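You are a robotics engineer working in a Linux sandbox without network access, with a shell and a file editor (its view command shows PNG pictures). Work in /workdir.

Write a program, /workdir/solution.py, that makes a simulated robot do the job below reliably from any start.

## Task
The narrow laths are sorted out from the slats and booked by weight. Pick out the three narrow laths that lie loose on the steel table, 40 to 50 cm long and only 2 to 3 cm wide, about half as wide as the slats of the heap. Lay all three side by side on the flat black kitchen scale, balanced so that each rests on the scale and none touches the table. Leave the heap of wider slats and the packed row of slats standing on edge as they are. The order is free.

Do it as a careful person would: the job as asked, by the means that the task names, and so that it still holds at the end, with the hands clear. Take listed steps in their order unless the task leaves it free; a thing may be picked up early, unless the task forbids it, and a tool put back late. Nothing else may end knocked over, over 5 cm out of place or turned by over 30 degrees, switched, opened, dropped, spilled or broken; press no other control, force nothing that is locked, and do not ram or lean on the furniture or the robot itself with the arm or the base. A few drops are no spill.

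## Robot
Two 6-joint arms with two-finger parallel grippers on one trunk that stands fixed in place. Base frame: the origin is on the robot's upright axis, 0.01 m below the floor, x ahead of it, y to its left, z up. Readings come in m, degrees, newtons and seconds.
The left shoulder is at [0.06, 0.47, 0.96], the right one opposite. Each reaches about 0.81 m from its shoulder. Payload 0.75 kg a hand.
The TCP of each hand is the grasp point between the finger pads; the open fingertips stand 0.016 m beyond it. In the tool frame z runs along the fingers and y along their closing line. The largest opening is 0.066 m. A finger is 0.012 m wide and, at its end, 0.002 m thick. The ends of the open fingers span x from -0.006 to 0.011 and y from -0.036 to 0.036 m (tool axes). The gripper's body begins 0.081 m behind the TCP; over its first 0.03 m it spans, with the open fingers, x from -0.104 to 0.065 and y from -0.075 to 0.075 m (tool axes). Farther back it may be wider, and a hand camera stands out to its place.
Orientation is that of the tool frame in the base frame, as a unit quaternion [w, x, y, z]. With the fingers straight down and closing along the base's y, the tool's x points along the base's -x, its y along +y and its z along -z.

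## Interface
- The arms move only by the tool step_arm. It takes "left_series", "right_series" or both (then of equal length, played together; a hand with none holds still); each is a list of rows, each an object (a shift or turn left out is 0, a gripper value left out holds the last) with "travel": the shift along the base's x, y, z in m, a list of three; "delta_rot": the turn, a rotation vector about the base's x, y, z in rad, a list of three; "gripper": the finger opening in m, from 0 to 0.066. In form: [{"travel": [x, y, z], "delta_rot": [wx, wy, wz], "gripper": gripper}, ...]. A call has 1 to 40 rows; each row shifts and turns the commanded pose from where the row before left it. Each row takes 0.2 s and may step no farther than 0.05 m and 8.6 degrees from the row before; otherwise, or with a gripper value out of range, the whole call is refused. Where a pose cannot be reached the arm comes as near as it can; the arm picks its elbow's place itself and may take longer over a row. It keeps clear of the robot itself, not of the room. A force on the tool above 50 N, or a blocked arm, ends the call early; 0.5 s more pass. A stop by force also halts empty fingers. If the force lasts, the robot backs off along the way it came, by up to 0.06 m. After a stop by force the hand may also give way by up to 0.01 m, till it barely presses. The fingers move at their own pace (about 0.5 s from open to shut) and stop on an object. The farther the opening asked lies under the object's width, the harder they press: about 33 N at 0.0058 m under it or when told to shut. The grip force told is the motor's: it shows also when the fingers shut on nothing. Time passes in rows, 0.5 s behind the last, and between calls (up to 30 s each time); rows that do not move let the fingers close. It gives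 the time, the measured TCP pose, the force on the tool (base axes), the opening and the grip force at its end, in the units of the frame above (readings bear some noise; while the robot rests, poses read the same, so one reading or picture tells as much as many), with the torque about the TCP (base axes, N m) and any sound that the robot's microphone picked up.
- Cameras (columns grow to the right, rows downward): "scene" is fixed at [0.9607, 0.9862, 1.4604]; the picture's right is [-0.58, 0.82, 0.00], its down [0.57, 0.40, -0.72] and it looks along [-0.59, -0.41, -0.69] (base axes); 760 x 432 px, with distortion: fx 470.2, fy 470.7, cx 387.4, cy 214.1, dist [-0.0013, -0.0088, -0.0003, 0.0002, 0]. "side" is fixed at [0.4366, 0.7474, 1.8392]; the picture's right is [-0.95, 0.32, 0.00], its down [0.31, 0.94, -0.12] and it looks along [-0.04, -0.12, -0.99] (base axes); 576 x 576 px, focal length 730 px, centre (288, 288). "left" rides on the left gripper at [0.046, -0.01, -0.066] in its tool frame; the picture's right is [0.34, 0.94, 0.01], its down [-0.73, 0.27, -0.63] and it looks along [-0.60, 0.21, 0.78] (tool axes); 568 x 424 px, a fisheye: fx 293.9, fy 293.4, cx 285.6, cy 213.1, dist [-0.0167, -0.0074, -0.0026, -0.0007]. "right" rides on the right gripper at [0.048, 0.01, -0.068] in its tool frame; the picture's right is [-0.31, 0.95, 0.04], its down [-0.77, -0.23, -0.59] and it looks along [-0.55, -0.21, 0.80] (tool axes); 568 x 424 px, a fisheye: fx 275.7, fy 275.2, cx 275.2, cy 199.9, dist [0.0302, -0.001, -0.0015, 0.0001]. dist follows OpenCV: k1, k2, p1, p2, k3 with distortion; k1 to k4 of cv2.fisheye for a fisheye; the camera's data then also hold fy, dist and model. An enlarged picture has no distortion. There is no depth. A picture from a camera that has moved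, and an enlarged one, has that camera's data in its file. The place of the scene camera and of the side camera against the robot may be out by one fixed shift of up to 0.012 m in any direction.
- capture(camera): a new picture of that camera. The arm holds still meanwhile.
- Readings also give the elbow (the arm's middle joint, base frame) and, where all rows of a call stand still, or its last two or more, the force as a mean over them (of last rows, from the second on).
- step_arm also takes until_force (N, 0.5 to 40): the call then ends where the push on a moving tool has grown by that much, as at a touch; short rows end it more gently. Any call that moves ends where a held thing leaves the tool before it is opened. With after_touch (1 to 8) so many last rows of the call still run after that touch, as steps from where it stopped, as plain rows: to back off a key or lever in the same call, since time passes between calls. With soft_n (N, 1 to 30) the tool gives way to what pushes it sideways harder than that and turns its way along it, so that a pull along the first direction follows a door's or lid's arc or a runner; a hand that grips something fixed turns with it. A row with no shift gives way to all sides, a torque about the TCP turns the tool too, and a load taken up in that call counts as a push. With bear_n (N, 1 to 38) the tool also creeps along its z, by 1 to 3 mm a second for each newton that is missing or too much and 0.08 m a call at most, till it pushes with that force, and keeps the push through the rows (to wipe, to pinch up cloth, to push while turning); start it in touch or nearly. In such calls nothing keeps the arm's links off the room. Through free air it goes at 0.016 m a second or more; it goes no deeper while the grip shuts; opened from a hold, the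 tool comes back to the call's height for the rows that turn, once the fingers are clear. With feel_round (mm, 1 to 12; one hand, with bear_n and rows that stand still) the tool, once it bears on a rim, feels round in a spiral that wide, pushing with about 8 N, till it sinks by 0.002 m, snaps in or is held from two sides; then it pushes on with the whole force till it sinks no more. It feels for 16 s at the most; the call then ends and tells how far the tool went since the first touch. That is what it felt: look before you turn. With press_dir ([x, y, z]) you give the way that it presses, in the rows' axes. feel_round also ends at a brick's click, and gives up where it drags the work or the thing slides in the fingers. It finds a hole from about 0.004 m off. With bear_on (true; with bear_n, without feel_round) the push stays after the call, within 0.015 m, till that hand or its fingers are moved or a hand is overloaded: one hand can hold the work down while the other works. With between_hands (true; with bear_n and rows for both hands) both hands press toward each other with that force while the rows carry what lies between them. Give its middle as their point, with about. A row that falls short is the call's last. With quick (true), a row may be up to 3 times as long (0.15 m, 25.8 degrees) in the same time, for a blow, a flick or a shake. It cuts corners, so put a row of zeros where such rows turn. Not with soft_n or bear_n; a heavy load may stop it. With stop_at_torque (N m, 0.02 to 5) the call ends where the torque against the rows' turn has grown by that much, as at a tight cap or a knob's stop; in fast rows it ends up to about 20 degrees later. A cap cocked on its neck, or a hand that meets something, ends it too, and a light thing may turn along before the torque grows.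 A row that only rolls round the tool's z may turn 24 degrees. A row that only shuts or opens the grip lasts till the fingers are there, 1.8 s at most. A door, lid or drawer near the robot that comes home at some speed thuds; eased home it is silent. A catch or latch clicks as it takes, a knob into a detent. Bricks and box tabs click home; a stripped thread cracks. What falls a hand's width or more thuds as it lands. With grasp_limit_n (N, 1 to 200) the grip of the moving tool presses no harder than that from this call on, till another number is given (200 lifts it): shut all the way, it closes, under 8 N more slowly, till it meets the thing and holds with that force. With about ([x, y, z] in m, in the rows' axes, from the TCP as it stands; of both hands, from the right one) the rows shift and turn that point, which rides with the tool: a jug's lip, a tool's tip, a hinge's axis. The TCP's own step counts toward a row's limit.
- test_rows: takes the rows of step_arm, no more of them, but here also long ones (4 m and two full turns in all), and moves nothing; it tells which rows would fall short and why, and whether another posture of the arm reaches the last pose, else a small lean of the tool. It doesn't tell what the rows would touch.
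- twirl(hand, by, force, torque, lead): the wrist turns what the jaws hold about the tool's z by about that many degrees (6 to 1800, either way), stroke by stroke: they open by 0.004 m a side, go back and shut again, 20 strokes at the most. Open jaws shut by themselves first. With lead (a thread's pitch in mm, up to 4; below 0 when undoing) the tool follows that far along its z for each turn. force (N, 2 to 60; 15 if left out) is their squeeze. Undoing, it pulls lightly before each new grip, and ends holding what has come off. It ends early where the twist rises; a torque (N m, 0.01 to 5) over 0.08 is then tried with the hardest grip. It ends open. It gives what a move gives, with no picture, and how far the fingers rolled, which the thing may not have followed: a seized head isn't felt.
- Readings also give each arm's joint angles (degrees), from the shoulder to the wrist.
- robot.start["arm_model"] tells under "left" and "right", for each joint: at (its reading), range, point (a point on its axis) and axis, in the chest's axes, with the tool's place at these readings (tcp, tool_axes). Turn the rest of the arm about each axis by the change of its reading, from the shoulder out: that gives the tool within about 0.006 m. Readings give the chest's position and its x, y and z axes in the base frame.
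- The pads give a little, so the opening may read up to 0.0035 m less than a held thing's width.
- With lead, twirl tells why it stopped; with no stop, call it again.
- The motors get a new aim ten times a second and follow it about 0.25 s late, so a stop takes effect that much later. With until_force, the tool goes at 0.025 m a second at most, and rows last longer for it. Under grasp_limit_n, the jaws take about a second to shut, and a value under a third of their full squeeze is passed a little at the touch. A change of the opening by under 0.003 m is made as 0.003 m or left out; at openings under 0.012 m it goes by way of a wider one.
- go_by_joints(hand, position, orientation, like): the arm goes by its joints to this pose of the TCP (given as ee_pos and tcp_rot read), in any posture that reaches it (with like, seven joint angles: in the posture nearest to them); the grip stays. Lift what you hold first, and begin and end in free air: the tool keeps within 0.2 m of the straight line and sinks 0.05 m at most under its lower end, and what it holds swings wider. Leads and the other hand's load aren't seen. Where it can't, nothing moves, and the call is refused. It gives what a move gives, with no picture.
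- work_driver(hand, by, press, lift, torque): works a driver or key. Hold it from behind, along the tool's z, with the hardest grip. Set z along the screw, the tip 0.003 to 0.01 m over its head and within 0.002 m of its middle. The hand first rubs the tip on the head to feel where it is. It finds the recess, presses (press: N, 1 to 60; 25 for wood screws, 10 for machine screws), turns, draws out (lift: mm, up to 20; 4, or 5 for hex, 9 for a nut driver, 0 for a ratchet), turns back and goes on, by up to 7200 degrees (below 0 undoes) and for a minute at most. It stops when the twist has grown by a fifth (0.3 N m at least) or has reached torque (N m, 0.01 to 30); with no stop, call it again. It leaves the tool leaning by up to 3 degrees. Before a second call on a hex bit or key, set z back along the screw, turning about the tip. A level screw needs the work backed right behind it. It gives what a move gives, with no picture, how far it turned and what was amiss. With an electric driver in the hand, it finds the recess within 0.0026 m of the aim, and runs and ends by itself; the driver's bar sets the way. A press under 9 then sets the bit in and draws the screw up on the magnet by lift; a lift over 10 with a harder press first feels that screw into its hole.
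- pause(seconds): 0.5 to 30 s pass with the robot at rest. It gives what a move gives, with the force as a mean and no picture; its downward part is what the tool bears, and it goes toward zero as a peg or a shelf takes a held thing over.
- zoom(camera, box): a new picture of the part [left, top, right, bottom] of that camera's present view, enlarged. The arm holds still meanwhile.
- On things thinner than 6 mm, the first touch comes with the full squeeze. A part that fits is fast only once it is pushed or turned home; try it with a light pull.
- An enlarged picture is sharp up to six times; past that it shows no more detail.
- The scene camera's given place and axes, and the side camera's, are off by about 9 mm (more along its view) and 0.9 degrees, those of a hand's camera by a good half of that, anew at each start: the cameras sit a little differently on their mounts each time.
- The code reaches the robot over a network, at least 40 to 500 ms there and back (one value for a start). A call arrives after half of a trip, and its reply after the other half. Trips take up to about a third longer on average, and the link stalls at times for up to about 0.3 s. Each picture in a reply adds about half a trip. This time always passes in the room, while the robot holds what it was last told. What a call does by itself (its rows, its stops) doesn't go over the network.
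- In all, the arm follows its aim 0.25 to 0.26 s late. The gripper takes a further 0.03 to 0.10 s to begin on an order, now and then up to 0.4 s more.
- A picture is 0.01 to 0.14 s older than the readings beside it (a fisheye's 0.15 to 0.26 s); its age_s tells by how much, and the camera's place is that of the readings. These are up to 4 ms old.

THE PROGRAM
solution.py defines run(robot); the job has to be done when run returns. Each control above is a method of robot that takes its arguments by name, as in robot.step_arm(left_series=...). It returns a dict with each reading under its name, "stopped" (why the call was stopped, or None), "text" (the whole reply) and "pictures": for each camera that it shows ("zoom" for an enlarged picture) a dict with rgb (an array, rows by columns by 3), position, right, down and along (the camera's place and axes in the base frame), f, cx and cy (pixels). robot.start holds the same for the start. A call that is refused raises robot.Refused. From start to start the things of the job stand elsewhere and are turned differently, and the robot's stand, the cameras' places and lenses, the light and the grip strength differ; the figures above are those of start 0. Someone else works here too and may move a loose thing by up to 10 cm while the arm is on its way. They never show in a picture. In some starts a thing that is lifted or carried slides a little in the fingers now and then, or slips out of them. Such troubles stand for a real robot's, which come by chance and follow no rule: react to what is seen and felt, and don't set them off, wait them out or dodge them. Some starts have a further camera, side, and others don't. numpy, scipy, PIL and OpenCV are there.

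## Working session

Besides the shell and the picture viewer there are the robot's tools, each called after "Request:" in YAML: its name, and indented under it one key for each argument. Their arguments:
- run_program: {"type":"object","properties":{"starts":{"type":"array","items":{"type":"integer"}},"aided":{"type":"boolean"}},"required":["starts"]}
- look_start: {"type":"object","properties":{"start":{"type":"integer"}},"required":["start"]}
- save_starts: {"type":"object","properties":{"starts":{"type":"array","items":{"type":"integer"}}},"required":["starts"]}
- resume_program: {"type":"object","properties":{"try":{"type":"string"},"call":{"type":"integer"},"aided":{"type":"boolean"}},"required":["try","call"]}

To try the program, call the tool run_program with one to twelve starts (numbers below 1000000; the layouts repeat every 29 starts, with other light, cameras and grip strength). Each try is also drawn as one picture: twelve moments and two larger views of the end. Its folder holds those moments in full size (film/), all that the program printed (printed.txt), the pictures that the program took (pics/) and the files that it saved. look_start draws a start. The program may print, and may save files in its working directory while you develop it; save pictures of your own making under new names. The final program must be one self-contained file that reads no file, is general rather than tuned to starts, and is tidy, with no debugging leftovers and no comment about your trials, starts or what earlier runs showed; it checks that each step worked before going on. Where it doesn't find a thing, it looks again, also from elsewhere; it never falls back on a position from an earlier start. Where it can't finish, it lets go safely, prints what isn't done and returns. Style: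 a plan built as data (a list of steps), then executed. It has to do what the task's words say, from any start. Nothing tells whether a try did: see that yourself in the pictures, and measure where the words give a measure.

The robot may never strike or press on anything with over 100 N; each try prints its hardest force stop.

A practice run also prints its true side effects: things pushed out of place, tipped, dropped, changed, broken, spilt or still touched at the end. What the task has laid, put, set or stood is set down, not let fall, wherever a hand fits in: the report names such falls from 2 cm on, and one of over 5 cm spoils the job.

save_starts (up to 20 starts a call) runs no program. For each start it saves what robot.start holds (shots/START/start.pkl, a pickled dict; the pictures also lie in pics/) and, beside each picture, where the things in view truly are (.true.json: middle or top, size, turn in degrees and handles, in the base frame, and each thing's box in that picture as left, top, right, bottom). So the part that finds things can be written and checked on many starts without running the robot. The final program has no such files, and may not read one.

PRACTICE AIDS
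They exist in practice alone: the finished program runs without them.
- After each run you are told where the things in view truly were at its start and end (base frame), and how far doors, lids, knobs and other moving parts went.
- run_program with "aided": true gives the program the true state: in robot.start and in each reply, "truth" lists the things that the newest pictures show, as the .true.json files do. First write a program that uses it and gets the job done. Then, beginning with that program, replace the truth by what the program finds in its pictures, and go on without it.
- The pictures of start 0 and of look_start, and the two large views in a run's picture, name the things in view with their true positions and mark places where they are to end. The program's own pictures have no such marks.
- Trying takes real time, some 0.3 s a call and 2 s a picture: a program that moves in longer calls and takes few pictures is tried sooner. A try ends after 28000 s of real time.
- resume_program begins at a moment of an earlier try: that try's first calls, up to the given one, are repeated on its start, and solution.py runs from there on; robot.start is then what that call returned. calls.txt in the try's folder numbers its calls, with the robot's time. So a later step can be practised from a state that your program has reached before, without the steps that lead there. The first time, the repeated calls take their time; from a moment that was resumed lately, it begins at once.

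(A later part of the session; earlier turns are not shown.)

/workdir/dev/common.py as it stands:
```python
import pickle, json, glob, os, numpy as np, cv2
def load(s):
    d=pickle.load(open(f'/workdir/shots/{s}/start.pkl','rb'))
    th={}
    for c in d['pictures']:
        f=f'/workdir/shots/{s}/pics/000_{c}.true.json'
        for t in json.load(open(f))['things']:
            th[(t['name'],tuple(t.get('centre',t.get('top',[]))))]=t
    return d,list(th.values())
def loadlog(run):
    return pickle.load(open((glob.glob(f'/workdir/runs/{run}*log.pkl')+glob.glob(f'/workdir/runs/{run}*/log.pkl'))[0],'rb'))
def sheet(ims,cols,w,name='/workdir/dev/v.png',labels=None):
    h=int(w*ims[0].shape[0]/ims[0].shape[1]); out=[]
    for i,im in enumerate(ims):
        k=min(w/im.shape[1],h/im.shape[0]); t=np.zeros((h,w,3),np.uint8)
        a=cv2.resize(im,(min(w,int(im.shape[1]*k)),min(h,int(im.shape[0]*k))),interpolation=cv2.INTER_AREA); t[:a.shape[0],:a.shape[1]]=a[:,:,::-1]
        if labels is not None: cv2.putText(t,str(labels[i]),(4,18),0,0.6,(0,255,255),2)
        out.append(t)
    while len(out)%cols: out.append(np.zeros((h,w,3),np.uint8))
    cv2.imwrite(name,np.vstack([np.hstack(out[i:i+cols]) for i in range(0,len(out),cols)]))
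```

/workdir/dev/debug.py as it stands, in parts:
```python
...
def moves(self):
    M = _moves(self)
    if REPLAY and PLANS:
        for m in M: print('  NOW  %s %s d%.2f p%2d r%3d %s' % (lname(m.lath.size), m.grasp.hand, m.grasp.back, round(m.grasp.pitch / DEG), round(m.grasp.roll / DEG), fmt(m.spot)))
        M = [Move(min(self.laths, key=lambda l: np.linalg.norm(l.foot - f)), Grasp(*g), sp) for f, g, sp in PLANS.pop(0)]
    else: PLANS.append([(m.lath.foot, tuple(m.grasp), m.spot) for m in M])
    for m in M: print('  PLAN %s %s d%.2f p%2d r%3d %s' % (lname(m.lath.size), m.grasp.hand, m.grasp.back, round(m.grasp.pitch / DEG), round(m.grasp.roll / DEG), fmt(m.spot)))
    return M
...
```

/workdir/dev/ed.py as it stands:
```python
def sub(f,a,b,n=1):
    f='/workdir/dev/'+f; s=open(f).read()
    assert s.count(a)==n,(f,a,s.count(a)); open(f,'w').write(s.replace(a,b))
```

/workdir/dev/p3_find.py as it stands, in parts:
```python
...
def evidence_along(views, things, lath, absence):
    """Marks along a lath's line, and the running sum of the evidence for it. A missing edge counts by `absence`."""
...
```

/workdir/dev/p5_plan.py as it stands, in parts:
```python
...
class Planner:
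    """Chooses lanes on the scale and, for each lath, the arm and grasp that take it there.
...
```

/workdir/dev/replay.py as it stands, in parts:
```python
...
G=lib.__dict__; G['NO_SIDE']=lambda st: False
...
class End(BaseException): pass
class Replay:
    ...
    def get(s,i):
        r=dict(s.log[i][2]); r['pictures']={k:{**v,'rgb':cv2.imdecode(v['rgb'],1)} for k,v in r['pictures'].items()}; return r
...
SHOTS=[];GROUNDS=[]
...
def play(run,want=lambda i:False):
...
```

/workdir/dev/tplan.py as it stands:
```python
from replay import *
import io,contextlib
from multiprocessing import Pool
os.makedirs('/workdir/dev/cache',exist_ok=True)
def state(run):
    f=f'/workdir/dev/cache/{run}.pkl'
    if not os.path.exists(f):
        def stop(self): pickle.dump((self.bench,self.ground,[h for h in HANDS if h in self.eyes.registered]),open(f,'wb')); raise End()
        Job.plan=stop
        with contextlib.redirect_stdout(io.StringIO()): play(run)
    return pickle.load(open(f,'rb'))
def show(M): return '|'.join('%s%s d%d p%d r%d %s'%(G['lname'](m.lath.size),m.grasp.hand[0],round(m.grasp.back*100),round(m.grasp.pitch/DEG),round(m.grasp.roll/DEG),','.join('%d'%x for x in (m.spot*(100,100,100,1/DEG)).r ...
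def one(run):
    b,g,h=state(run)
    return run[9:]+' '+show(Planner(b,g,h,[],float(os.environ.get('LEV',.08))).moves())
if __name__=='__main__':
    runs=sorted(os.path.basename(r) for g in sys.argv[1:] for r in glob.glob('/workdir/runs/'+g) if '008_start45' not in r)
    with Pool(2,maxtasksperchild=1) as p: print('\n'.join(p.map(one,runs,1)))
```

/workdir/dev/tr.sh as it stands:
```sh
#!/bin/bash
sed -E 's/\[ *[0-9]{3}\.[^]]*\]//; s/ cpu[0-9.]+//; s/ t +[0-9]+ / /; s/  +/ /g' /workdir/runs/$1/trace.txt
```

```bash
cd /workdir/dev; cat replay.py; python - <<'E'
from ed import sub
sub('tplan.py',"show(Planner(b,g,h,[],float(os.environ.get('LEV',.08))).moves())","show(G['_moves'](Planner(b,g,h,[],float(os.environ.get('LEV',.08)))))")
E
ls /workdir/runs | tail -40; for r in /workdir/runs/00[789]*; do echo "== $(basename $r)"; bash tr.sh $(basename $r) | grep -E 'PLAN|^lift' | sed -E 's/\( *-?[0-9][^)]*\)//g' | cut -c1-90 | head -8 | tr '\n' ';' | cut -c1-520; echo; done
```

```text
from lib import *
import lib
G=lib.__dict__; G['NO_SIDE']=lambda st: False
exec(compile(open('/workdir/dev/debug.py').read(),'/workdir/dev/debug.py','exec'),G); G['REPLAY']=True
class End(BaseException): pass
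class Replay:
    class Refused(Exception): pass
    def __init__(s,run):
        s.log,plans=pickle.load(open(glob.glob(f'/workdir/runs/{run}/rec.pkl')[0],'rb')); G['PLANS'][:]=plans
        s.i=0; s.last=s.start=s.get(0)
    def get(s,i):
        r=dict(s.log[i][2]); r['pictures']={k:{**v,'rgb':cv2.imdecode(v['rgb'],1)} for k,v in r['pictures'].items()}; return r
    def step_arm(s,**k):
        if s.i+1<len(s.log) and s.log[s.i+1][0]=='step_arm':
            only=lambda k:not any('travel' in r for r in list(k.values())[0])
            if only(k):
                j=s.i+1
                while j<len(s.log) and s.log[j][0]=='step_arm' and not only(s.log[j][1]): j+=1
                if j<len(s.log) and s.log[j][0]=='step_arm': s.i=j; s.last=s.get(j)
            elif not only(s.log[s.i+1][1]): s.i+=1; s.last=s.get(s.i)
        return s.last
    def seek(s,name,cam=None):
        s.i+=1
        while s.i<len(s.log) and (s.log[s.i][0]!=name or s.log[s.i][1].get('camera')!=cam): s.i+=1
        if s.i>=len(s.log): raise End()
        return s.get(s.i)
    def pause(s,**k): s.last=s.seek('pause'); return s.last
    def capture(s,camera):
        if camera in HANDS: return s.seek('capture',camera)
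        return s.get(min((i for i,c in enumerate(s.log) if c[0]=='capture' and c[1]['camera']==camera),key=lambda i:abs(i-s.i))) 
    def zoom(s,camera,box): return s.seek('zoom',camera)
SHOTS=[];GROUNDS=[]
_upd=Bench.update
def play(run,want=lambda i:False):
    rb=Replay(run)
    def upd(self,views,*a,**k):
        old=list(self.laths); r=_upd(self,views,*a,**k)
        if want(rb.i): SHOTS.extend((f'{run[-6:]} #{rb.i}',draw(v,self.things+([] if k else [l for l in old if l not in self.laths]))) for v in views)
        return r
    Bench.update=upd
    try: G['run'](rb)
    except End: pass
_gi=Ground.__init__
def gi(self,views,things,*a):
    import copy
    _gi(self,views,things,*a); GROUNDS.append((self,views,copy.deepcopy(things)))
Ground.__init__=gi
if __name__=='__main__':
    W=[int(x) for x in sys.argv[2:]]
    play(sys.argv[1],lambda i:any(abs(i-w)<=1 for w in W))
    if SHOTS: sheet([s[1] for s in SHOTS],3,568,labels=[s[0] for s in SHOTS])
003_start9
004_start9
005_start0
005_start1
005_start12
005_start19
005_start26
006_start1
007_start0
007_start1
007_start15
007_start19
007_start20
007_start22
008_start40
008_start41
008_start42
008_start43
008_start44
008_start45
008_start47
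008_start53
009_start45
009_start48
009_start49
009_start50
009_start55
009_start56
009_start57
009_start58
== 007_start0
 PLAN B left d0.00 p 0 r 0 ; PLAN C left d0.00 p10 r 0 ; PLAN A left d0.00 p 0 r 0 ;lift # 33 F11 l r0.492 z 51 w27.3 tab+1 B  p 0.2 r-1.0 TRUE  tilt 0;lift # 68 F11 l r0.484 z 51 w27.4 tab+2 C  p 1.0 r-1.0 TRUE  tilt 1;lift #101 F11 l r0.415 z 55 w21.2 tab+3 A  p 0.8 r-0.2 TRUE  tilt 1;

== 007_start1
 PLAN B left d0.06 p30 r -2 ; PLAN C right d0.06 p15 r 2 ; PLAN C left d0.05 p20 r -2 ; PLAN A left d0.01 p10 r 0 ;lift # 36 F29 l r0.559 z 59 w27.4 tab+2 B  p 0.1 r-1.0 TRUE  tilt 1;lift # 73 F11 r r0.555 z 38 w27.4 tab+2 C  p-0.6 r 0.3 TRUE  tilt 0;lift #110 F10 l r0.561 z 56 w27.4 tab+3 C  p 0.1 r-1.5 TRUE  tilt 1;lift #143 F11 l r0.502 z 62 w21.2 tab+1 A  p 1.1 r-0.2 TRUE  tilt 0;

== 007_start15
 PLAN A left d0.03 p20 r 0 ; PLAN B right d0.15 p35 r 7 ; PLAN C right d0.12 p35 r 5 ; PLAN B right d0.15 p35 r 7 ; PLAN C right d0.12 p35 r 5 ; PLAN A left d0.03 p20 r 0 ;lift # 73 F23 r r0.471 z 65 w27.4 tab+1 B  p 6.6 r 7.9 TRUE  tilt 10; PLAN B right d0.17 p35 r 5 ;

== 007_start19
 PLAN A right d0.04 p20 r 2 ; PLAN B right d0.00 p 0 r 0 ; PLAN C right d0.00 p 0 r 0 ;lift # 32 F26 r r0.560 z 61 w21.6 tab-1 A  p 0.2 r 2.9 TRUE  tilt 2;lift # 68 F10 r r0.450 z 52 w27.4 tab+1 B  p 1.2 r 0.5 TRUE  tilt 1;lift #103 F11 r r0.395 z 56 w27.4 tab+5 C  p 3.3 r-0.2 TRUE  tilt 0;

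== 007_start20
 PLAN B left d0.14 p35 r-10 ; PLAN C right d0.10 p35 r 5 ; PLAN A left d0.03 p20 r 0 ;lift # 48 F25 l r0.561 z 63 w28.1 tab-1 B  p 4.7 r-14.4 TRUE  tilt 16; PLAN B right d0.15 p35 r 7 ; PLAN C right d0.10 p35 r 5 ; PLAN A left d0.03 p20 r 0 ;lift # 92 F20 r r0.457 z 65 w28.1 tab-0 B  p-1.0 r 6.9 TRUE  tilt 10;

== 007_start22
 PLAN A left d0.04 p25 r 0 ; PLAN B right d0.07 p15 r 0 ; PLAN B left d0.09 p35 r -5 ; PLAN C right d0.03 p10 r 0 ; PLAN C left d0.09 p35 r -2 ; PLAN B right d0.07 p15 r 0 ; PLAN B left d0.09 p35 r -5 ; PLAN C right d0.03 p10 r 0 ;

== 008_start40
 PLAN A left d0.03 p20 r 0 ; PLAN B right d0.08 p20 r 2 ; PLAN B left d0.05 p35 r -2 ; PLAN C right d0.05 p15 r 2 ; PLAN C left d0.06 p35 r -2 ;lift # 33 F10 l r0.507 z 57 w21.3 tab+2 A  p 0.5 r 0.0 TRUE  tilt 1;lift # 68 F11 r r0.553 z 42 w27.5 tab+2 B  p 0.2 r 1.8 TRUE  tilt 1;lift #102 F32 l r0.564 z 58 w27.5 tab+3 B  p 0.3 r-1.7 TRUE  tilt 2;

== 008_start41
 PLAN A left d0.05 p30 r -2 ; PLAN B right d0.05 p35 r 2 ; PLAN C right d0.01 p25 r 0 ;lift # 42 F21 l r0.518 z 60 w21.4 tab+0 A  p-0.7 r-1.7 TRUE  tilt 1;lift # 83 F11 r r0.459 z 55 w27.5 tab+1 B  p 0.6 r 0.9 TRUE  tilt 2;lift #123 F12 r r0.453 z 55 w27.5 tab+2 C  p-0.0 r-0.2 TRUE  tilt 0;

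== 008_start42
 PLAN A left d0.02 p20 r 0 ; PLAN B right d0.09 p20 r 0 ; PLAN B left d0.08 p35 r -7 ; PLAN C right d0.08 p35 r 5 ;lift # 40 F11 l r0.491 z 53 w21.2 tab-1 A  p 0.6 r 0.3 TRUE  tilt 1;lift # 80 F13 r r0.555 z 38 w27.2 tab+1 B  p 0.7 r-0.7 TRUE  tilt 1;lift #123 F15 l r0.563 z 70 w28.4 tab+1 B  p-0.3 r-8.0 TRUE  tilt 6;lift #166 F12 r r0.462 z 59 w28.0 tab+2 C  p-0.2 r 1.4 TRUE  tilt 2;

== 008_start43
 PLAN B right d0.08 p20 r 0 ; PLAN B left d0.08 p35 r -5 ; PLAN C right d0.05 p15 r 2 ; PLAN C left d0.07 p35 r -2 ; PLAN A left d0.03 p20 r 0 ;lift # 39 F20 r r0.552 z 36 w27.3 tab+3 B  p 0.7 r-1.9 TRUE  tilt 1;lift # 80 F20 l r0.577 z 62 w27.4 tab+3 B  p 1.1 r-3.6 TRUE  tilt 2;lift #123 F15 r r0.544 z 42 w27.4 tab+2 C  p-0.0 r 0.2 TRUE  tilt 1;

== 008_start44
 PLAN B right d0.10 p25 r 2 ; PLAN B left d0.08 p35 r -7 ; PLAN C right d0.09 p35 r 5 ; PLAN A left d0.02 p20 r 0 ;lift # 40 F27 r r0.557 z 40 w27.5 tab-1 B  p 0.2 r 2.0 TRUE  tilt 1;lift # 83 F23 l r0.546 z 59 w27.5 tab-2 B  p 1.2 r-6.3 TRUE  tilt 6;lift #127 F12 r r0.483 z 59 w27.5 tab-3 C  p-0.1 r 4.0 TRUE  tilt 3;lift #171 F11 l r0.493 z 53 w21.1 tab-3 A  p 0.8 r-0.4 TRUE  tilt 1;

== 008_start45
 PLAN B right d0.07 p20 r 0 ; PLAN B left d0.08 p35 r -2 ; PLAN B right d0.08 p35 r 7 ; PLAN C left d0.04 p25 r 0 ; PLAN B right d0.06 p20 r 0 ; PLAN B left d0.06 p35 r -2 ; PLAN C right d0.08 p35 r 7 ; PLAN A left d0.05 p30 r 0 ;

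== 008_start47
 PLAN A left d0.02 p15 r 0 ; PLAN B right d0.08 p20 r 2 ; PLAN B left d0.06 p35 r -5 ; PLAN C right d0.08 p35 r 7 ;lift # 39 F10 l r0.501 z 53 w21.3 tab+2 A  p 0.2 r-0.4 TRUE  tilt 0;lift # 80 F18 r r0.551 z 38 w27.6 tab+0 B  p 1.0 r 1.3 TRUE  tilt 2;lift #120 F29 l r0.563 z 61 w27.6 tab+1 B  p-0.0 r-4.6 TRUE  tilt 4;lift #162 F11 r r0.454 z 60 w27.3 tab+0 C  p-0.2 r 6.3 TRUE  tilt 8;

== 008_start53
 PLAN B right d0.09 p25 r 2 ; PLAN B left d0.06 p30 r -5 ; PLAN C right d0.06 p15 r 0 ; PLAN C left d0.05 p30 r -2 ; PLAN A left d0.02 p10 r 0 ;lift # 38 F12 r r0.553 z 37 w27.3 tab-1 B  p 0.0 r 2.4 TRUE  tilt 1;lift # 80 F12 l r0.561 z 56 w27.3 tab-1 B  p 0.1 r-3.7 TRUE  tilt 3;lift #121 F11 r r0.552 z 37 w27.3 tab-0 C  p-0.0 r 0.3 TRUE  tilt 0;

== 009_start45
 PLAN A left d0.02 p20 r 0 ; PLAN B right d0.06 p15 r 0 ; PLAN B left d0.05 p30 r -2 ; PLAN C right d0.04 p10 r 0 ; PLAN C left d0.05 p30 r 0 ;lift # 36 F10 l r0.492 z 55 w21.3 tab+0 A  p 0.4 r 0.2 TRUE  tilt 1;lift # 74 F14 r r0.556 z 38 w27.3 tab+0 B  p 0.1 r 0.6 TRUE  tilt 0;lift #108 F12 l r0.555 z 52 w27.3 tab+0 B  p 0.1 r-0.8 TRUE  tilt 0;

== 009_start48
 PLAN A right d0.03 p20 r 2 ; PLAN B right d0.00 p 0 r 0 ; PLAN C right d0.00 p20 r 0 ;lift # 29 F10 r r0.557 z 55 w21.4 tab-2 A  p-0.1 r 1.7 TRUE  tilt 0;lift # 62 F10 r r0.442 z 54 w27.5 tab-1 B  p 0.3 r-0.7 TRUE  tilt 1;lift # 97 F13 r r0.320 z 58 w27.5 tab+0 C  p-0.2 r-0.1 TRUE  tilt 0;

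== 009_start49
 PLAN A left d0.02 p20 r 0 ; PLAN B right d0.09 p25 r 0 ; PLAN B left d0.08 p35 r -7 ; PLAN C right d0.08 p35 r 7 ;lift # 31 F11 l r0.481 z 57 w21.4 tab-4 A  p 0.1 r-0.3 TRUE  tilt 0;lift # 66 F11 r r0.553 z 36 w27.4 tab-2 B  p 0.3 r-0.1 TRUE  tilt 0;lift #100 F10 l r0.569 z 55 w27.6 tab-2 B  p 0.3 r-6.1 TRUE  tilt 4;lift #139 F11 r r0.463 z 60 w27.6 tab-1 C  p 0.7 r 7.2 TRUE  tilt 6;

== 009_start50
 PLAN A left d0.03 p20 r -2 ; PLAN B right d0.08 p35 r 5 ; PLAN C right d0.06 p35 r 2 ;lift # 35 F15 l r0.525 z 55 w21.4 tab+2 A  p-0.1 r-2.7 TRUE  tilt 2;lift # 79 F20 r r0.448 z 65 w27.5 tab+0 B  p-0.4 r 5.2 TRUE  tilt 6; PLAN B right d0.08 p35 r 5 ; PLAN C right d0.05 p30 r 2 ;lift #137 F18 r r0.461 z 59 w27.5 tab+1 B  p-1.5 r 5.9 TRUE  tilt 9;

== 009_start55
 PLAN A left d0.04 p30 r -2 ; PLAN B right d0.09 p35 r 7 ; PLAN C right d0.08 p35 r 2 ;lift # 32 F10 l r0.503 z 58 w21.3 tab-2 A  p-0.1 r-1.9 TRUE  tilt 0;lift # 66 F21 r r0.515 z 62 w28.6 tab-0 B  p 2.3 r 4.6 TRUE  tilt 4;lift #103 F12 r r0.477 z 60 w27.7 tab-0 C  p-0.4 r 0.3 TRUE  tilt 0;

== 009_start56
 PLAN A left d0.04 p30 r -2 ; PLAN B right d0.08 p35 r 5 ; PLAN C right d0.07 p35 r 2 ;lift # 36 F10 l r0.512 z 56 w21.3 tab+8 A  p-0.1 r-1.5 TRUE  tilt 1;lift # 70 F11 r r0.481 z 57 w27.5 tab+5 B  p 0.7 r 3.1 TRUE  tilt 3; PLAN C right d0.06 p30 r 2 ;lift #123 F11 r r0.448 z 53 w27.5 tab+3 C  p 0.3 r 0.2 TRUE  tilt 1;

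== 009_start57
 PLAN A left d0.02 p10 r 0 ; PLAN B right d0.10 p35 r 10 ; PLAN C right d0.08 p35 r 7 ;lift # 36 F25 l r0.518 z 58 w21.1 tab-5 A  p-0.7 r-0.9 TRUE  tilt 1;lift # 76 F21 r r0.429 z 62 w29.4 tab-3 B  p 0.7 r 8.5 TRUE  tilt 7;lift #116 F12 r r0.404 z 68 w28.2 tab-2 C  p-0.0 r 4.1 TRUE  tilt 0;

== 009_start58
 PLAN A left d0.00 p 0 r 0 ; PLAN B left d0.00 p 0 r 0 ; PLAN C left d0.01 p 5 r 0 ;lift # 28 F12 l r0.424 z 52 w21.2 tab-2 A  p 0.8 r-0.2 TRUE  tilt 1;lift # 61 F11 l r0.497 z 52 w27.4 tab+3 B  p 0.1 r-0.8 TRUE  tilt 0;lift # 96 F12 l r0.496 z 54 w27.4 tab+3 C  p-0.1 r-0.5 TRUE  tilt 0;
```

```bash
cd /workdir/dev; for L in 0.08 0.04; do echo LEV $L; LEV=$L OMP_NUM_THREADS=1 python tplan.py '00[789]*' | cut -c1-200; done
```

```text
LEV 0.08
0 Bl d0 p0 r0 -2,2|Cl d0 p10 r0 -6,-2|Al d0 p0 r0 0,6
1 Bl d5 p30 r-2 -1,3|Cr d7 p15 r0 -9,-15|Cl d5 p20 r-2 -6,-2|Al d1 p10 r0 0,7
15 Br d11 p25 r0 -12,-12|Bl d8 p35 r-7 0,3|Cr d9 p35 r7 -6,-2|Al d3 p20 r0 -1,6
19 Ar d3 p20 r2 0,6|Br d0 p0 r0 -1,2|Cr d0 p15 r0 -6,-2
20 Br d10 p20 r0 -13,-12|Bl d8 p35 r-7 -2,3|Cr d8 p35 r5 -6,-2|Al d3 p20 r0 -1,7
22 Al d4 p25 r0 -2,6|Br d7 p15 r0 -11,-14|Bl d8 p35 r-5 -3,3|Cr d3 p10 r0 -10,-14|Cl d8 p35 r-5 -6,-2
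40 Al d3 p20 r-2 -1,7|Br d8 p20 r2 -10,-12|Bl d5 p35 r-2 -2,3|Cr d5 p15 r2 -10,-14|Cl d6 p35 r-2 -6,-2
41 Al d5 p30 r-2 -2,7|Br d6 p30 r2 -2,3|Cr d1 p25 r0 -5,-2
42 Al d3 p15 r0 -1,7|Br d9 p20 r0 -12,-12|Bl d8 p35 r-7 0,3|Cr d8 p35 r5 -6,-2
43 Br d8 p20 r0 -10,-13|Bl d8 p35 r-5 0,3|Cr d5 p15 r2 -9,-13|Cl d7 p35 r-2 -6,-2|Al d3 p20 r0 -1,6
44 Br d10 p25 r2 -12,-11|Bl d8 p35 r-7 0,3|Cr d9 p35 r5 -6,-2|Al d2 p20 r0 -1,7
47 Al d2 p15 r0 -1,7|Br d8 p20 r2 -13,-12|Bl d6 p35 r-5 0,3|Cr d8 p35 r7 -6,-2
53 Br d9 p25 r2 -15,-12|Bl d6 p30 r-5 0,3|Cr d6 p15 r0 -15,-13|Cl d5 p30 r-2 -1,-2|Al d2 p10 r0 -2,7
45 Al d2 p20 r0 -1,7|Br d6 p15 r0 -11,-13|Bl d5 p30 r-2 -4,3|Cr d4 p10 r0 -10,-14|Cl d5 p30 r0 -6,-2
48 Ar d3 p20 r2 -3,7|Br d0 p0 r0 -4,3|Cr d0 p20 r0 -6,-2
49 Al d2 p20 r0 -2,7|Br d9 p25 r0 -13,-12|Bl d8 p35 r-7 -4,3|Cr d8 p35 r7 -6,-2
50 Al d3 p20 r-2 -4,7|Br d8 p35 r5 -6,3|Cr d6 p35 r2 -6,-2
55 Al d4 p30 r-2 -2,7|Br d9 p35 r7 -6,3|Cr d8 p35 r2 -5,-2
56 Al d4 p30 r-2 -2,7|Br d8 p35 r5 -5,3|Cr d7 p35 r2 -4,-2
57 Al d2 p10 r0 -6,7|Br d10 p35 r10 -6,3|Cr d8 p35 r7 -2,-1
58 Al d0 p0 r0 0,7|Bl d0 p0 r0 0,3|Cl d1 p5 r0 -6,-2
LEV 0.04
0 Bl d0 p0 r0 -2,2|Cl d0 p10 r0 -6,-2|Al d0 p0 r0 0,6
1 Bl d4 p35 r-2 -1,3|Cr d7 p15 r0 -9,-15|Cl d4 p20 r-2 -6,-2|Al d1 p10 r0 0,7
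15 Br d11 p25 r0 -12,-12|Bl d5 p35 r-10 0,3|Cr d7 p15 r2 -12,-13|Cl d4 p35 r-7 -3,-2|Al d3 p20 r0 -1,6
19 Ar d3 p20 r2 0,6|Br d0 p0 r0 -1,2|Cr d0 p15 r0 -6,-2
20 Br d10 p20 r0 -13,-12|Bl d5 p35 r-10 -2,3|Cr d6 p35 r10 -6,-2|Al d3 p20 r0 -1,7
22 Al d4 p25 r0 -2,6|Br d7 p15 r0 -11,-12|Bl d4 p35 r-5 -3,3|Cr d3 p10 r0 -10,-14|Cl d5 p35 r-10 -6,-2
40 Al d3 p20 r-2 -1,7|Br d8 p20 r2 -10,-12|Bl d4 p35 r-5 -2,3|Cr d5 p15 r2 -10,-14|Cl d5 p35 r-2 -6,-2
41 Al d4 p35 r-2 -1,7|Br d4 p35 r2 -2,3|Cr d1 p25 r0 -5,-2
42 Al d3 p15 r0 -1,7|Br d9 p20 r0 -12,-12|Bl d5 p35 r-10 0,3|Cr d5 p35 r10 -6,-2
43 Br d8 p20 r0 -10,-13|Bl d4 p35 r-5 0,3|Cr d7 p15 r2 -9,-13|Cl d5 p35 r-2 -6,-2|Al d3 p20 r0 -1,6
44 Br d10 p25 r2 -12,-11|Bl d5 p35 r-10 0,3|Cr d7 p15 r2 -12,-13|Cl d5 p35 r-5 -5,-2|Al d2 p20 r0 -1,7
47 Al d2 p15 r0 -1,7|Br d8 p20 r2 -13,-12|Bl d4 p35 r-5 0,3|Cr d5 p10 r2 -13,-13|Cl d4 p35 r-2 -2,-2
53 Br d9 p25 r2 -15,-12|Bl d4 p35 r-5 0,3|Cr d6 p15 r0 -15,-13|Cl d4 p35 r-2 -1,-2|Al d2 p10 r0 -2,7
45 Al d2 p20 r0 -1,7|Br d6 p15 r0 -11,-13|Bl d4 p30 r-2 -4,3|Cr d4 p10 r0 -10,-14|Cl d4 p30 r-2 -6,-2
48 Ar d3 p20 r2 -3,7|Br d0 p0 r0 -4,3|Cr d0 p20 r0 -6,-2
49 Al d2 p20 r0 -2,7|Br d9 p25 r0 -13,-12|Bl d5 p35 r-10 -4,3|Cr d6 p35 r10 -6,-2
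50 Al d3 p20 r-2 -4,7|Br d6 p35 r10 -6,3|Cr d5 p35 r5 -6,-2
55 Al d4 p30 r-2 -2,7|Br d8 p35 r10 -6,3|Cr d5 p35 r7 -6,-1
56 Al d4 p30 r-2 -2,7|Br d5 p35 r10 -6,3|Cr d5 p35 r2 -6,-2
57 Al d2 p10 r0 -6,7|Br d5 p10 r0 -7,-13|Bl d5 p35 r-7 -6,3|Cr d5 p35 r5 -6,-2
58 Al d0 p0 r0 0,7|Bl d0 p0 r0 0,3|Cl d1 p5 r0 -6,-2
```

```bash
cd /workdir/dev; bash tr.sh 009_start50 | cut -c1-170 | sed -n 1,60p
```

```text
NO SIDE
survey # 17 F22 tab+1
 A ( 11 138 0 -3.7) p 0.1 r 0.9 TRUE ( 8 137 1 -4.0) tilt 0
 B ( -86 -131 1 -12.4) p-0.0 r 0.2 TRUE ( -87 -132 0 -12.0) tilt 0
 C ( -92 -181 -0 -12.6) p 0.0 r-0.2 TRUE ( -92 -183 1 -12.0) tilt 0
 PLAN A left d0.03 p20 r -2 ( -40 66 18 0.0)
 PLAN B right d0.08 p35 r 5 ( -60 26 18 0.0)
 PLAN C right d0.06 p35 r 2 ( -60 -16 18 0.0)
hover # 22 F22 l r0.533 z 85 w66.0 tab+2 A ( 6 138 0 -3.7) p 0.2 r 1.0 TRUE ( 8 137 1 -4.0) tilt 0
 SCALE MOVED ( -30 -2 0 -0.0)
straddle # 29 F18 l r0.519 z 18 w45.1 tab+2 A ( 36 134 -0 -3.7) p 0.2 r 0.9 TRUE ( 37 133 1 -4.0) tilt 0
grip # 30 F 6 l r0.519 z 18 w21.4 tab+2 A ( 36 134 -0 -3.7) p 0.2 r 0.9 TRUE ( 38 134 1 -4.0) tilt 2
lift # 35 F15 l r0.525 z 55 w21.4 tab+2 A ( 36 133 36 -3.8) p-0.1 r-2.7 TRUE ( 38 133 37 -4.0) tilt 2
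carry # 43 F22 l r0.531 z 58 w21.4 tab+1 A ( -42 66 38 0.5) p 0.6 r-2.8 TRUE ( -37 67 39 0.0) tilt 2
lower # 45 F 7 l r0.530 z 38 w21.4 tab+1 A ( -42 66 38 0.5) p 0.6 r-2.8 TRUE ( -33 66 19 0.0) tilt 2
release # 52 F10 l r0.546 z119 w66.0 tab+1 A ( -34 67 18 0.2) p-0.0 r-0.9 TRUE ( -33 66 19 0.0) tilt 0
hover # 59 F19 r r0.480 z102 w66.0 tab+0 B ( -56 -135 1 -12.3) p 0.0 r 0.5 TRUE ( -58 -136 0 -12.0) tilt 0
straddle # 66 F15 r r0.474 z 27 w43.0 tab+0 B ( -56 -135 1 -12.3) p 0.0 r 0.5 TRUE ( -58 -136 0 -12.0) tilt 0
grip # 67 F 8 r r0.473 z 27 w27.5 tab+0 B ( -56 -135 1 -12.3) p 0.0 r 0.5 TRUE ( -58 -136 1 -12.0) tilt 5
lift # 79 F20 r r0.448 z 65 w27.5 tab+0 B ( -53 -131 46 -10.1) p-0.4 r 5.2 TRUE ( -59 -137 34 -12.0) tilt 6
 GONE B [(0.72, 25), (0.64, 39)]
carry # 86 F20 r r0.529 z 60 w27.5 tab+1 B ( -57 22 46 -1.4) p-4.1 r 5.1 TRUE ( -65 21 28 -2.0) tilt 6
Setback at carry: the lath is not where it was expected
recover # 98 F23 r r0.454 z 96 w65.6 tab+1 B ( -58 24 40 -0.2) p-0.1 r 5.4 TRUE ( -61 -137 0 -13.0) tilt 0
survey #115 F21 tab+1
 A ( -31 67 18 0.1) p-0.0 r-0.4 TRUE ( -33 66 19 0.0) tilt 0
 C ( -62 -187 -0 -12.5) p 0.0 r-0.3 TRUE ( -62 -187 1 -12.0) tilt 0
 B ( -60 -137 1 -13.6) p-0.1 r 0.1 TRUE ( -61 -137 0 -13.0) tilt 0
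 PLAN B right d0.08 p35 r 5 ( -40 26 18 0.0)
 PLAN C right d0.05 p30 r 2 ( -60 -16 18 0.0)
hover #120 F17 r r0.483 z 93 w65.6 tab+1 B ( -60 -137 1 -13.6) p-0.0 r 0.2 TRUE ( -61 -137 0 -13.0) tilt 0
straddle #127 F13 r r0.473 z 22 w43.7 tab+1 B ( -60 -137 1 -13.6) p-0.0 r 0.2 TRUE ( -61 -137 0 -13.0) tilt 0
grip #128 F 5 r r0.473 z 22 w27.5 tab+1 B ( -60 -137 1 -13.6) p-0.0 r 0.2 TRUE ( -61 -138 1 -14.0) tilt 5
 GONE B [(0.35, 26), (0.26, 23)]
lift #137 F18 r r0.461 z 59 w27.5 tab+1 B ( -61 -138 46 -13.7) p-1.5 r 5.9 TRUE ( -62 -136 28 -13.0) tilt 9
Setback at lift: the lath is not where it was expected
recover #146 F15 r r0.470 z104 w66.0 tab+1 B ( -60 -136 39 -13.1) p-0.0 r 5.2 TRUE ( -61 -136 0 -13.0) tilt 0
survey #163 F18 tab+1
 A ( -31 67 18 0.1) p 0.0 r-0.4 TRUE ( -33 66 19 0.0) tilt 0
 C ( -63 -188 -0 -12.4) p 0.0 r-0.3 TRUE ( -62 -187 1 -12.0) tilt 0
 B ( -60 -137 0 -13.4) p-0.0 r 0.2 TRUE ( -61 -136 0 -13.0) tilt 0
 PLAN B right d0.08 p35 r 5 ( -40 26 17 0.0)
 PLAN C right d0.05 p30 r 2 ( -60 -16 17 0.0)
hover #168 F17 r r0.481 z 99 w66.0 tab+1 B ( -60 -137 1 -13.4) p 0.0 r 0.4 TRUE ( -61 -136 0 -13.0) tilt 0
straddle #175 F15 r r0.473 z 24 w44.0 tab+1 B ( -60 -137 1 -13.4) p 0.0 r 0.4 TRUE ( -61 -136 0 -13.0) tilt 0
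grip #176 F 8 r r0.473 z 23 w27.5 tab+1 B ( -60 -137 1 -13.4) p 0.0 r 0.4 TRUE ( -61 -136 1 -13.0) tilt 3
 GONE B [(0.32, 44), (0.25, 28)]
lift #184 F20 r r0.465 z 64 w27.5 tab+1 B ( -59 -130 46 -14.6) p-1.4 r 5.7 TRUE ( -54 -136 31 -10.0) tilt 10
Setback at lift: the lath is not where it was expected
recover #192 F 9 r r0.469 z105 w66.0 tab+1 B ( -60 -134 40 -13.3) p 0.0 r 5.4 TRUE ( -56 -140 0 -11.0) tilt 0
survey #209 F21 tab+2
 B ( -56 -140 1 -11.1) p 0.0 r 0.3 TRUE ( -56 -140 0 -11.0) tilt 0
 C ( -62 -187 -0 -12.2) p 0.1 r-0.4 TRUE ( -62 -187 1 -12.0) tilt 0
 A ( -32 66 18 0.2) p-0.1 r 0.2 TRUE ( -33 66 19 0.0) tilt 0
 PLAN B right d0.08 p35 r 5 ( -40 26 18 0.0)
 PLAN C right d0.06 p30 r 2 ( -60 -16 18 0.0)
hover #214 F16 r r0.480 z102 w66.0 tab+1 B ( -56 -141 1 -11.1) p 0.0 r 0.4 TRUE ( -56 -140 0 -11.0) tilt 0
straddle #221 F 9 r r0.468 z 22 w38.1 tab+1 B ( -56 -141 1 -11.1) p 0.0 r 0.4 TRUE ( -56 -140 0 -11.0) tilt 0
grip #222 F 1 r r0.468 z 22 w27.5 tab+1 B ( -56 -141 1 -11.1) p 0.0 r 0.4 TRUE ( -57 -142 1 -11.0) tilt 3
 GONE B [(0.4, 30), (0.14, 21)]
```

```bash
cd /workdir/dev; cat t29.py lib.py | head -70; bash tr.sh 009_start56 | cut -c1-170 | sed -n 1,34p
```

```text
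from replay import *
import io,contextlib
from multiprocessing import Pool
def show(a):
    run,w=a.split(':'); W=[int(x) for x in w.split(',')]
    def want(i):
        if i>max(W)+1: raise End()
        return any(abs(i-w)<=1 for w in W)
    with contextlib.redirect_stdout(io.StringIO()) as o: play(run,want)
    if 'Error' in o.getvalue(): print(o.getvalue()[-300:])
    return SHOTS
with Pool(2,maxtasksperchild=1) as p: S=sum(p.map(show,sys.argv[1:],1),[])
sheet([s[1] for s in S],4,440,labels=[s[0] for s in S])
import sys; sys.path.insert(0,'/workdir/dev')
from common import *
import time
for f in sorted(glob.glob('/workdir/dev/p[0-9]_*.py')): exec(compile(open(f).read(),f,'exec'))
np.set_printoptions(precision=4,suppress=True,linewidth=200)
def draw(view,things,k=1.0,mask=True):
    im=np.ascontiguousarray(view.picture['rgb']).copy()
    if mask: im[view.usable<0.5]=(im[view.usable<0.5]*0.6+np.array([40,0,40])).astype('uint8')
    im=cv2.resize(im,None,fx=k,fy=k,interpolation=cv2.INTER_CUBIC)
    for o in outlines_of([view],things):
        o.search(2.5)
        for p,s,kd in zip(view.project(o.points),o.strengths,o.kinds):
            cv2.circle(im,tuple((((p+0.5)*k-0.5)*4).round().astype(int).tolist()),6,((0,255,0) if kd!=1 else (0,120,255)) if s>0.35 else (255,0,0),-1,cv2.LINE_AA,2)
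    return im
def true_things(th):
    sc=[t for t in th if t['name']=='kitchen scale'][0]
    table=Estimate([sc['foot_top_z'][0]],0.0004)
    out=[Scale(table,[*sc['centre'][:2],0,(sc['yaw']+90)*DEG,0,0],(0.22,0.17,0.018),[4e-4,4e-4,1e-5,.3*DEG,1e-5,1e-5,1e-4,1e-4,1e-4])]
    for t in sorted([t for t in th if t['name']=='narrow lath'],key=lambda t:(t['size'][1],t['size'][0])):
        out.append(Lath(table,[*t['centre'][:2],t['centre'][2]-t['size'][2]/2-table.value[0],half_turn(t['yaw']*DEG),0,0],t['size'],[4e-4,4e-4,5e-4,.3*DEG,.2*DEG,.3*DEG,4e-4,4e-4,4e-4]))
    return table,out
NO SIDE
survey # 18 F21 tab+5
 A ( -12 146 0 5.9) p-0.2 r 0.1 TRUE ( -7 145 -0 6.0) tilt 0
 B ( -30 -140 0 -8.0) p-0.1 r-0.7 TRUE ( -32 -138 0 -7.0) tilt 0
 C ( -70 -198 -0 -7.7) p-0.0 r-1.2 TRUE ( -66 -196 -0 -7.0) tilt 0
 PLAN A left d0.04 p30 r -2 ( -20 65 18 0.0)
 PLAN B right d0.08 p35 r 5 ( -50 26 18 0.0)
 PLAN C right d0.07 p35 r 2 ( -40 -17 18 0.0)
hover # 23 F20 l r0.523 z 91 w66.0 tab+8 A ( -11 146 0 5.9) p-0.2 r-0.3 TRUE ( -7 145 -0 6.0) tilt 0
straddle # 30 F16 l r0.506 z 20 w45.1 tab+8 A ( -12 146 0 5.9) p-0.3 r-0.4 TRUE ( -7 145 -0 6.0) tilt 0
grip # 31 F 2 l r0.506 z 20 w21.3 tab+8 A ( -12 146 0 5.9) p-0.3 r-0.4 TRUE ( -8 146 1 6.0) tilt 1
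lift # 36 F10 l r0.512 z 56 w21.3 tab+8 A ( -11 147 36 6.1) p-0.1 r-1.5 TRUE ( -7 145 35 6.0) tilt 1
 GONE C [(1.0, 2), (1.0, 50)]
carry # 41 F24 l r0.555 z 59 w21.3 tab+8 A ( -17 61 39 -0.3) p-0.1 r-3.1 TRUE ( -14 61 38 0.0) tilt 2
lower # 43 F 6 l r0.551 z 39 w21.1 tab+8 A ( -17 61 39 -0.3) p-0.1 r-3.1 TRUE ( -15 66 18 0.0) tilt 2
release # 50 F21 l r0.568 z122 w66.0 tab+8 A ( -20 65 18 -0.1) p-0.3 r-0.6 TRUE ( -15 65 17 0.0) tilt 0
hover # 57 F20 r r0.487 z 97 w66.0 tab+6 B ( -38 -138 1 -7.7) p-0.4 r-0.9 TRUE ( -32 -138 0 -7.0) tilt 0
straddle # 64 F19 r r0.477 z 21 w49.1 tab+5 B ( -39 -138 1 -7.7) p-0.4 r-0.9 TRUE ( -32 -138 0 -7.0) tilt 0
grip # 65 F16 r r0.477 z 20 w27.5 tab+5 B ( -39 -138 1 -7.7) p-0.4 r-0.9 TRUE ( -32 -140 0 -7.0) tilt 2
lift # 70 F11 r r0.481 z 57 w27.5 tab+5 B ( -39 -139 36 -7.7) p 0.7 r 3.1 TRUE ( -31 -140 35 -7.0) tilt 3
carry # 79 F30 r r0.570 z 57 w27.5 tab+5 B ( -49 28 36 0.4) p 0.1 r 4.5 TRUE ( -42 27 36 0.0) tilt 5
lower # 82 F21 r r0.565 z 39 w27.5 tab+5 B ( -49 28 36 0.4) p 0.1 r 4.5 TRUE ( -41 24 20 0.0) tilt 6
release # 89 F14 r r0.577 z117 w66.0 tab+4 B ( -47 26 18 0.1) p-0.2 r-0.2 TRUE ( -41 26 18 0.0) tilt 0
hover # 89 F 0 r r0.577 z117 w66.0 tab+4 C ( -71 -199 -0 -7.7) p-0.1 r-1.5 TRUE ( -66 -196 -0 -7.0) tilt 0
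Setback at hover: the lath is not where it was expected
recover # 89 F 0 r r0.577 z117 w66.0 tab+4 C ( -71 -199 -0 -7.7) p-0.1 r-1.5 TRUE ( -66 -196 -0 -7.0) tilt 0
survey #106 F25 tab+3
 A ( -19 64 18 -0.3) p-0.2 r-0.7 TRUE ( -15 65 17 0.0) tilt 0
 B ( -41 25 18 0.1) p-0.3 r-0.0 TRUE ( -41 26 18 0.0) tilt 0
 C ( -69 -197 0 -7.2) p-0.4 r-0.3 TRUE ( -66 -196 -0 -7.0) tilt 0
 PLAN C right d0.06 p30 r 2 ( -60 -20 18 -1.5)
hover #111 F17 r r0.458 z 94 w66.0 tab+3 C ( -69 -197 0 -7.2) p-0.4 r-0.4 TRUE ( -66 -196 -0 -7.0) tilt 0
 SCALE MOVED ( -2 2 0 2.0)
straddle #118 F 9 r r0.445 z 21 w51.0 tab+3 C ( -75 -196 0 -9.4) p-0.4 r-0.5 TRUE ( -66 -196 -0 -7.0) tilt 0
```

```bash
cd /workdir/dev; cat > t30.py <<'E'
from replay import *
import io,contextlib
run,w=sys.argv[1].split(':'); w=int(w)
_fs=G['find_slide']; OUT=[]
def fs(views,things,lath):
    s=_fs(views,things,lath)
    if abs(s)>=0.02:
        OUT.append(('slide',s,lath.size))
        for v in views:
            m,t=evidence_along([v],things,lath,0.05); OUT.append(np.round(np.diff(t[::10]),1))
    return s
G['find_slide']=fs
def want(i):
    if i>w+1: raise End()
    return abs(i-w)<=1
with contextlib.redirect_stdout(io.StringIO()) as o: play(run,want)
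for x in OUT: print(x)
sheet([s[1] for s in SHOTS],2,700,labels=[s[0] for s in SHOTS])
E
python t30.py 009_start56:41
```

```text
('slide', np.float64(0.06400000000000017), array([0.4885, 0.0268, 0.017 ]))
[0.  0.  0.  0.  0.  0.  0.  0.  0.  0.  0.  0.  0.  0.  0.  0.  0.  0.  0.2 0.7 0.7 0.3 0.5 0.  0. ]
[ 0.   0.   0.   0.   0.   0.   0.   0.   0.7  1.4  1.4  1.4  1.4  1.7  1.4  2.1  1.8  1.8  1.2  1.1 -0.2 -0.5  0.   0.   0. ]
```

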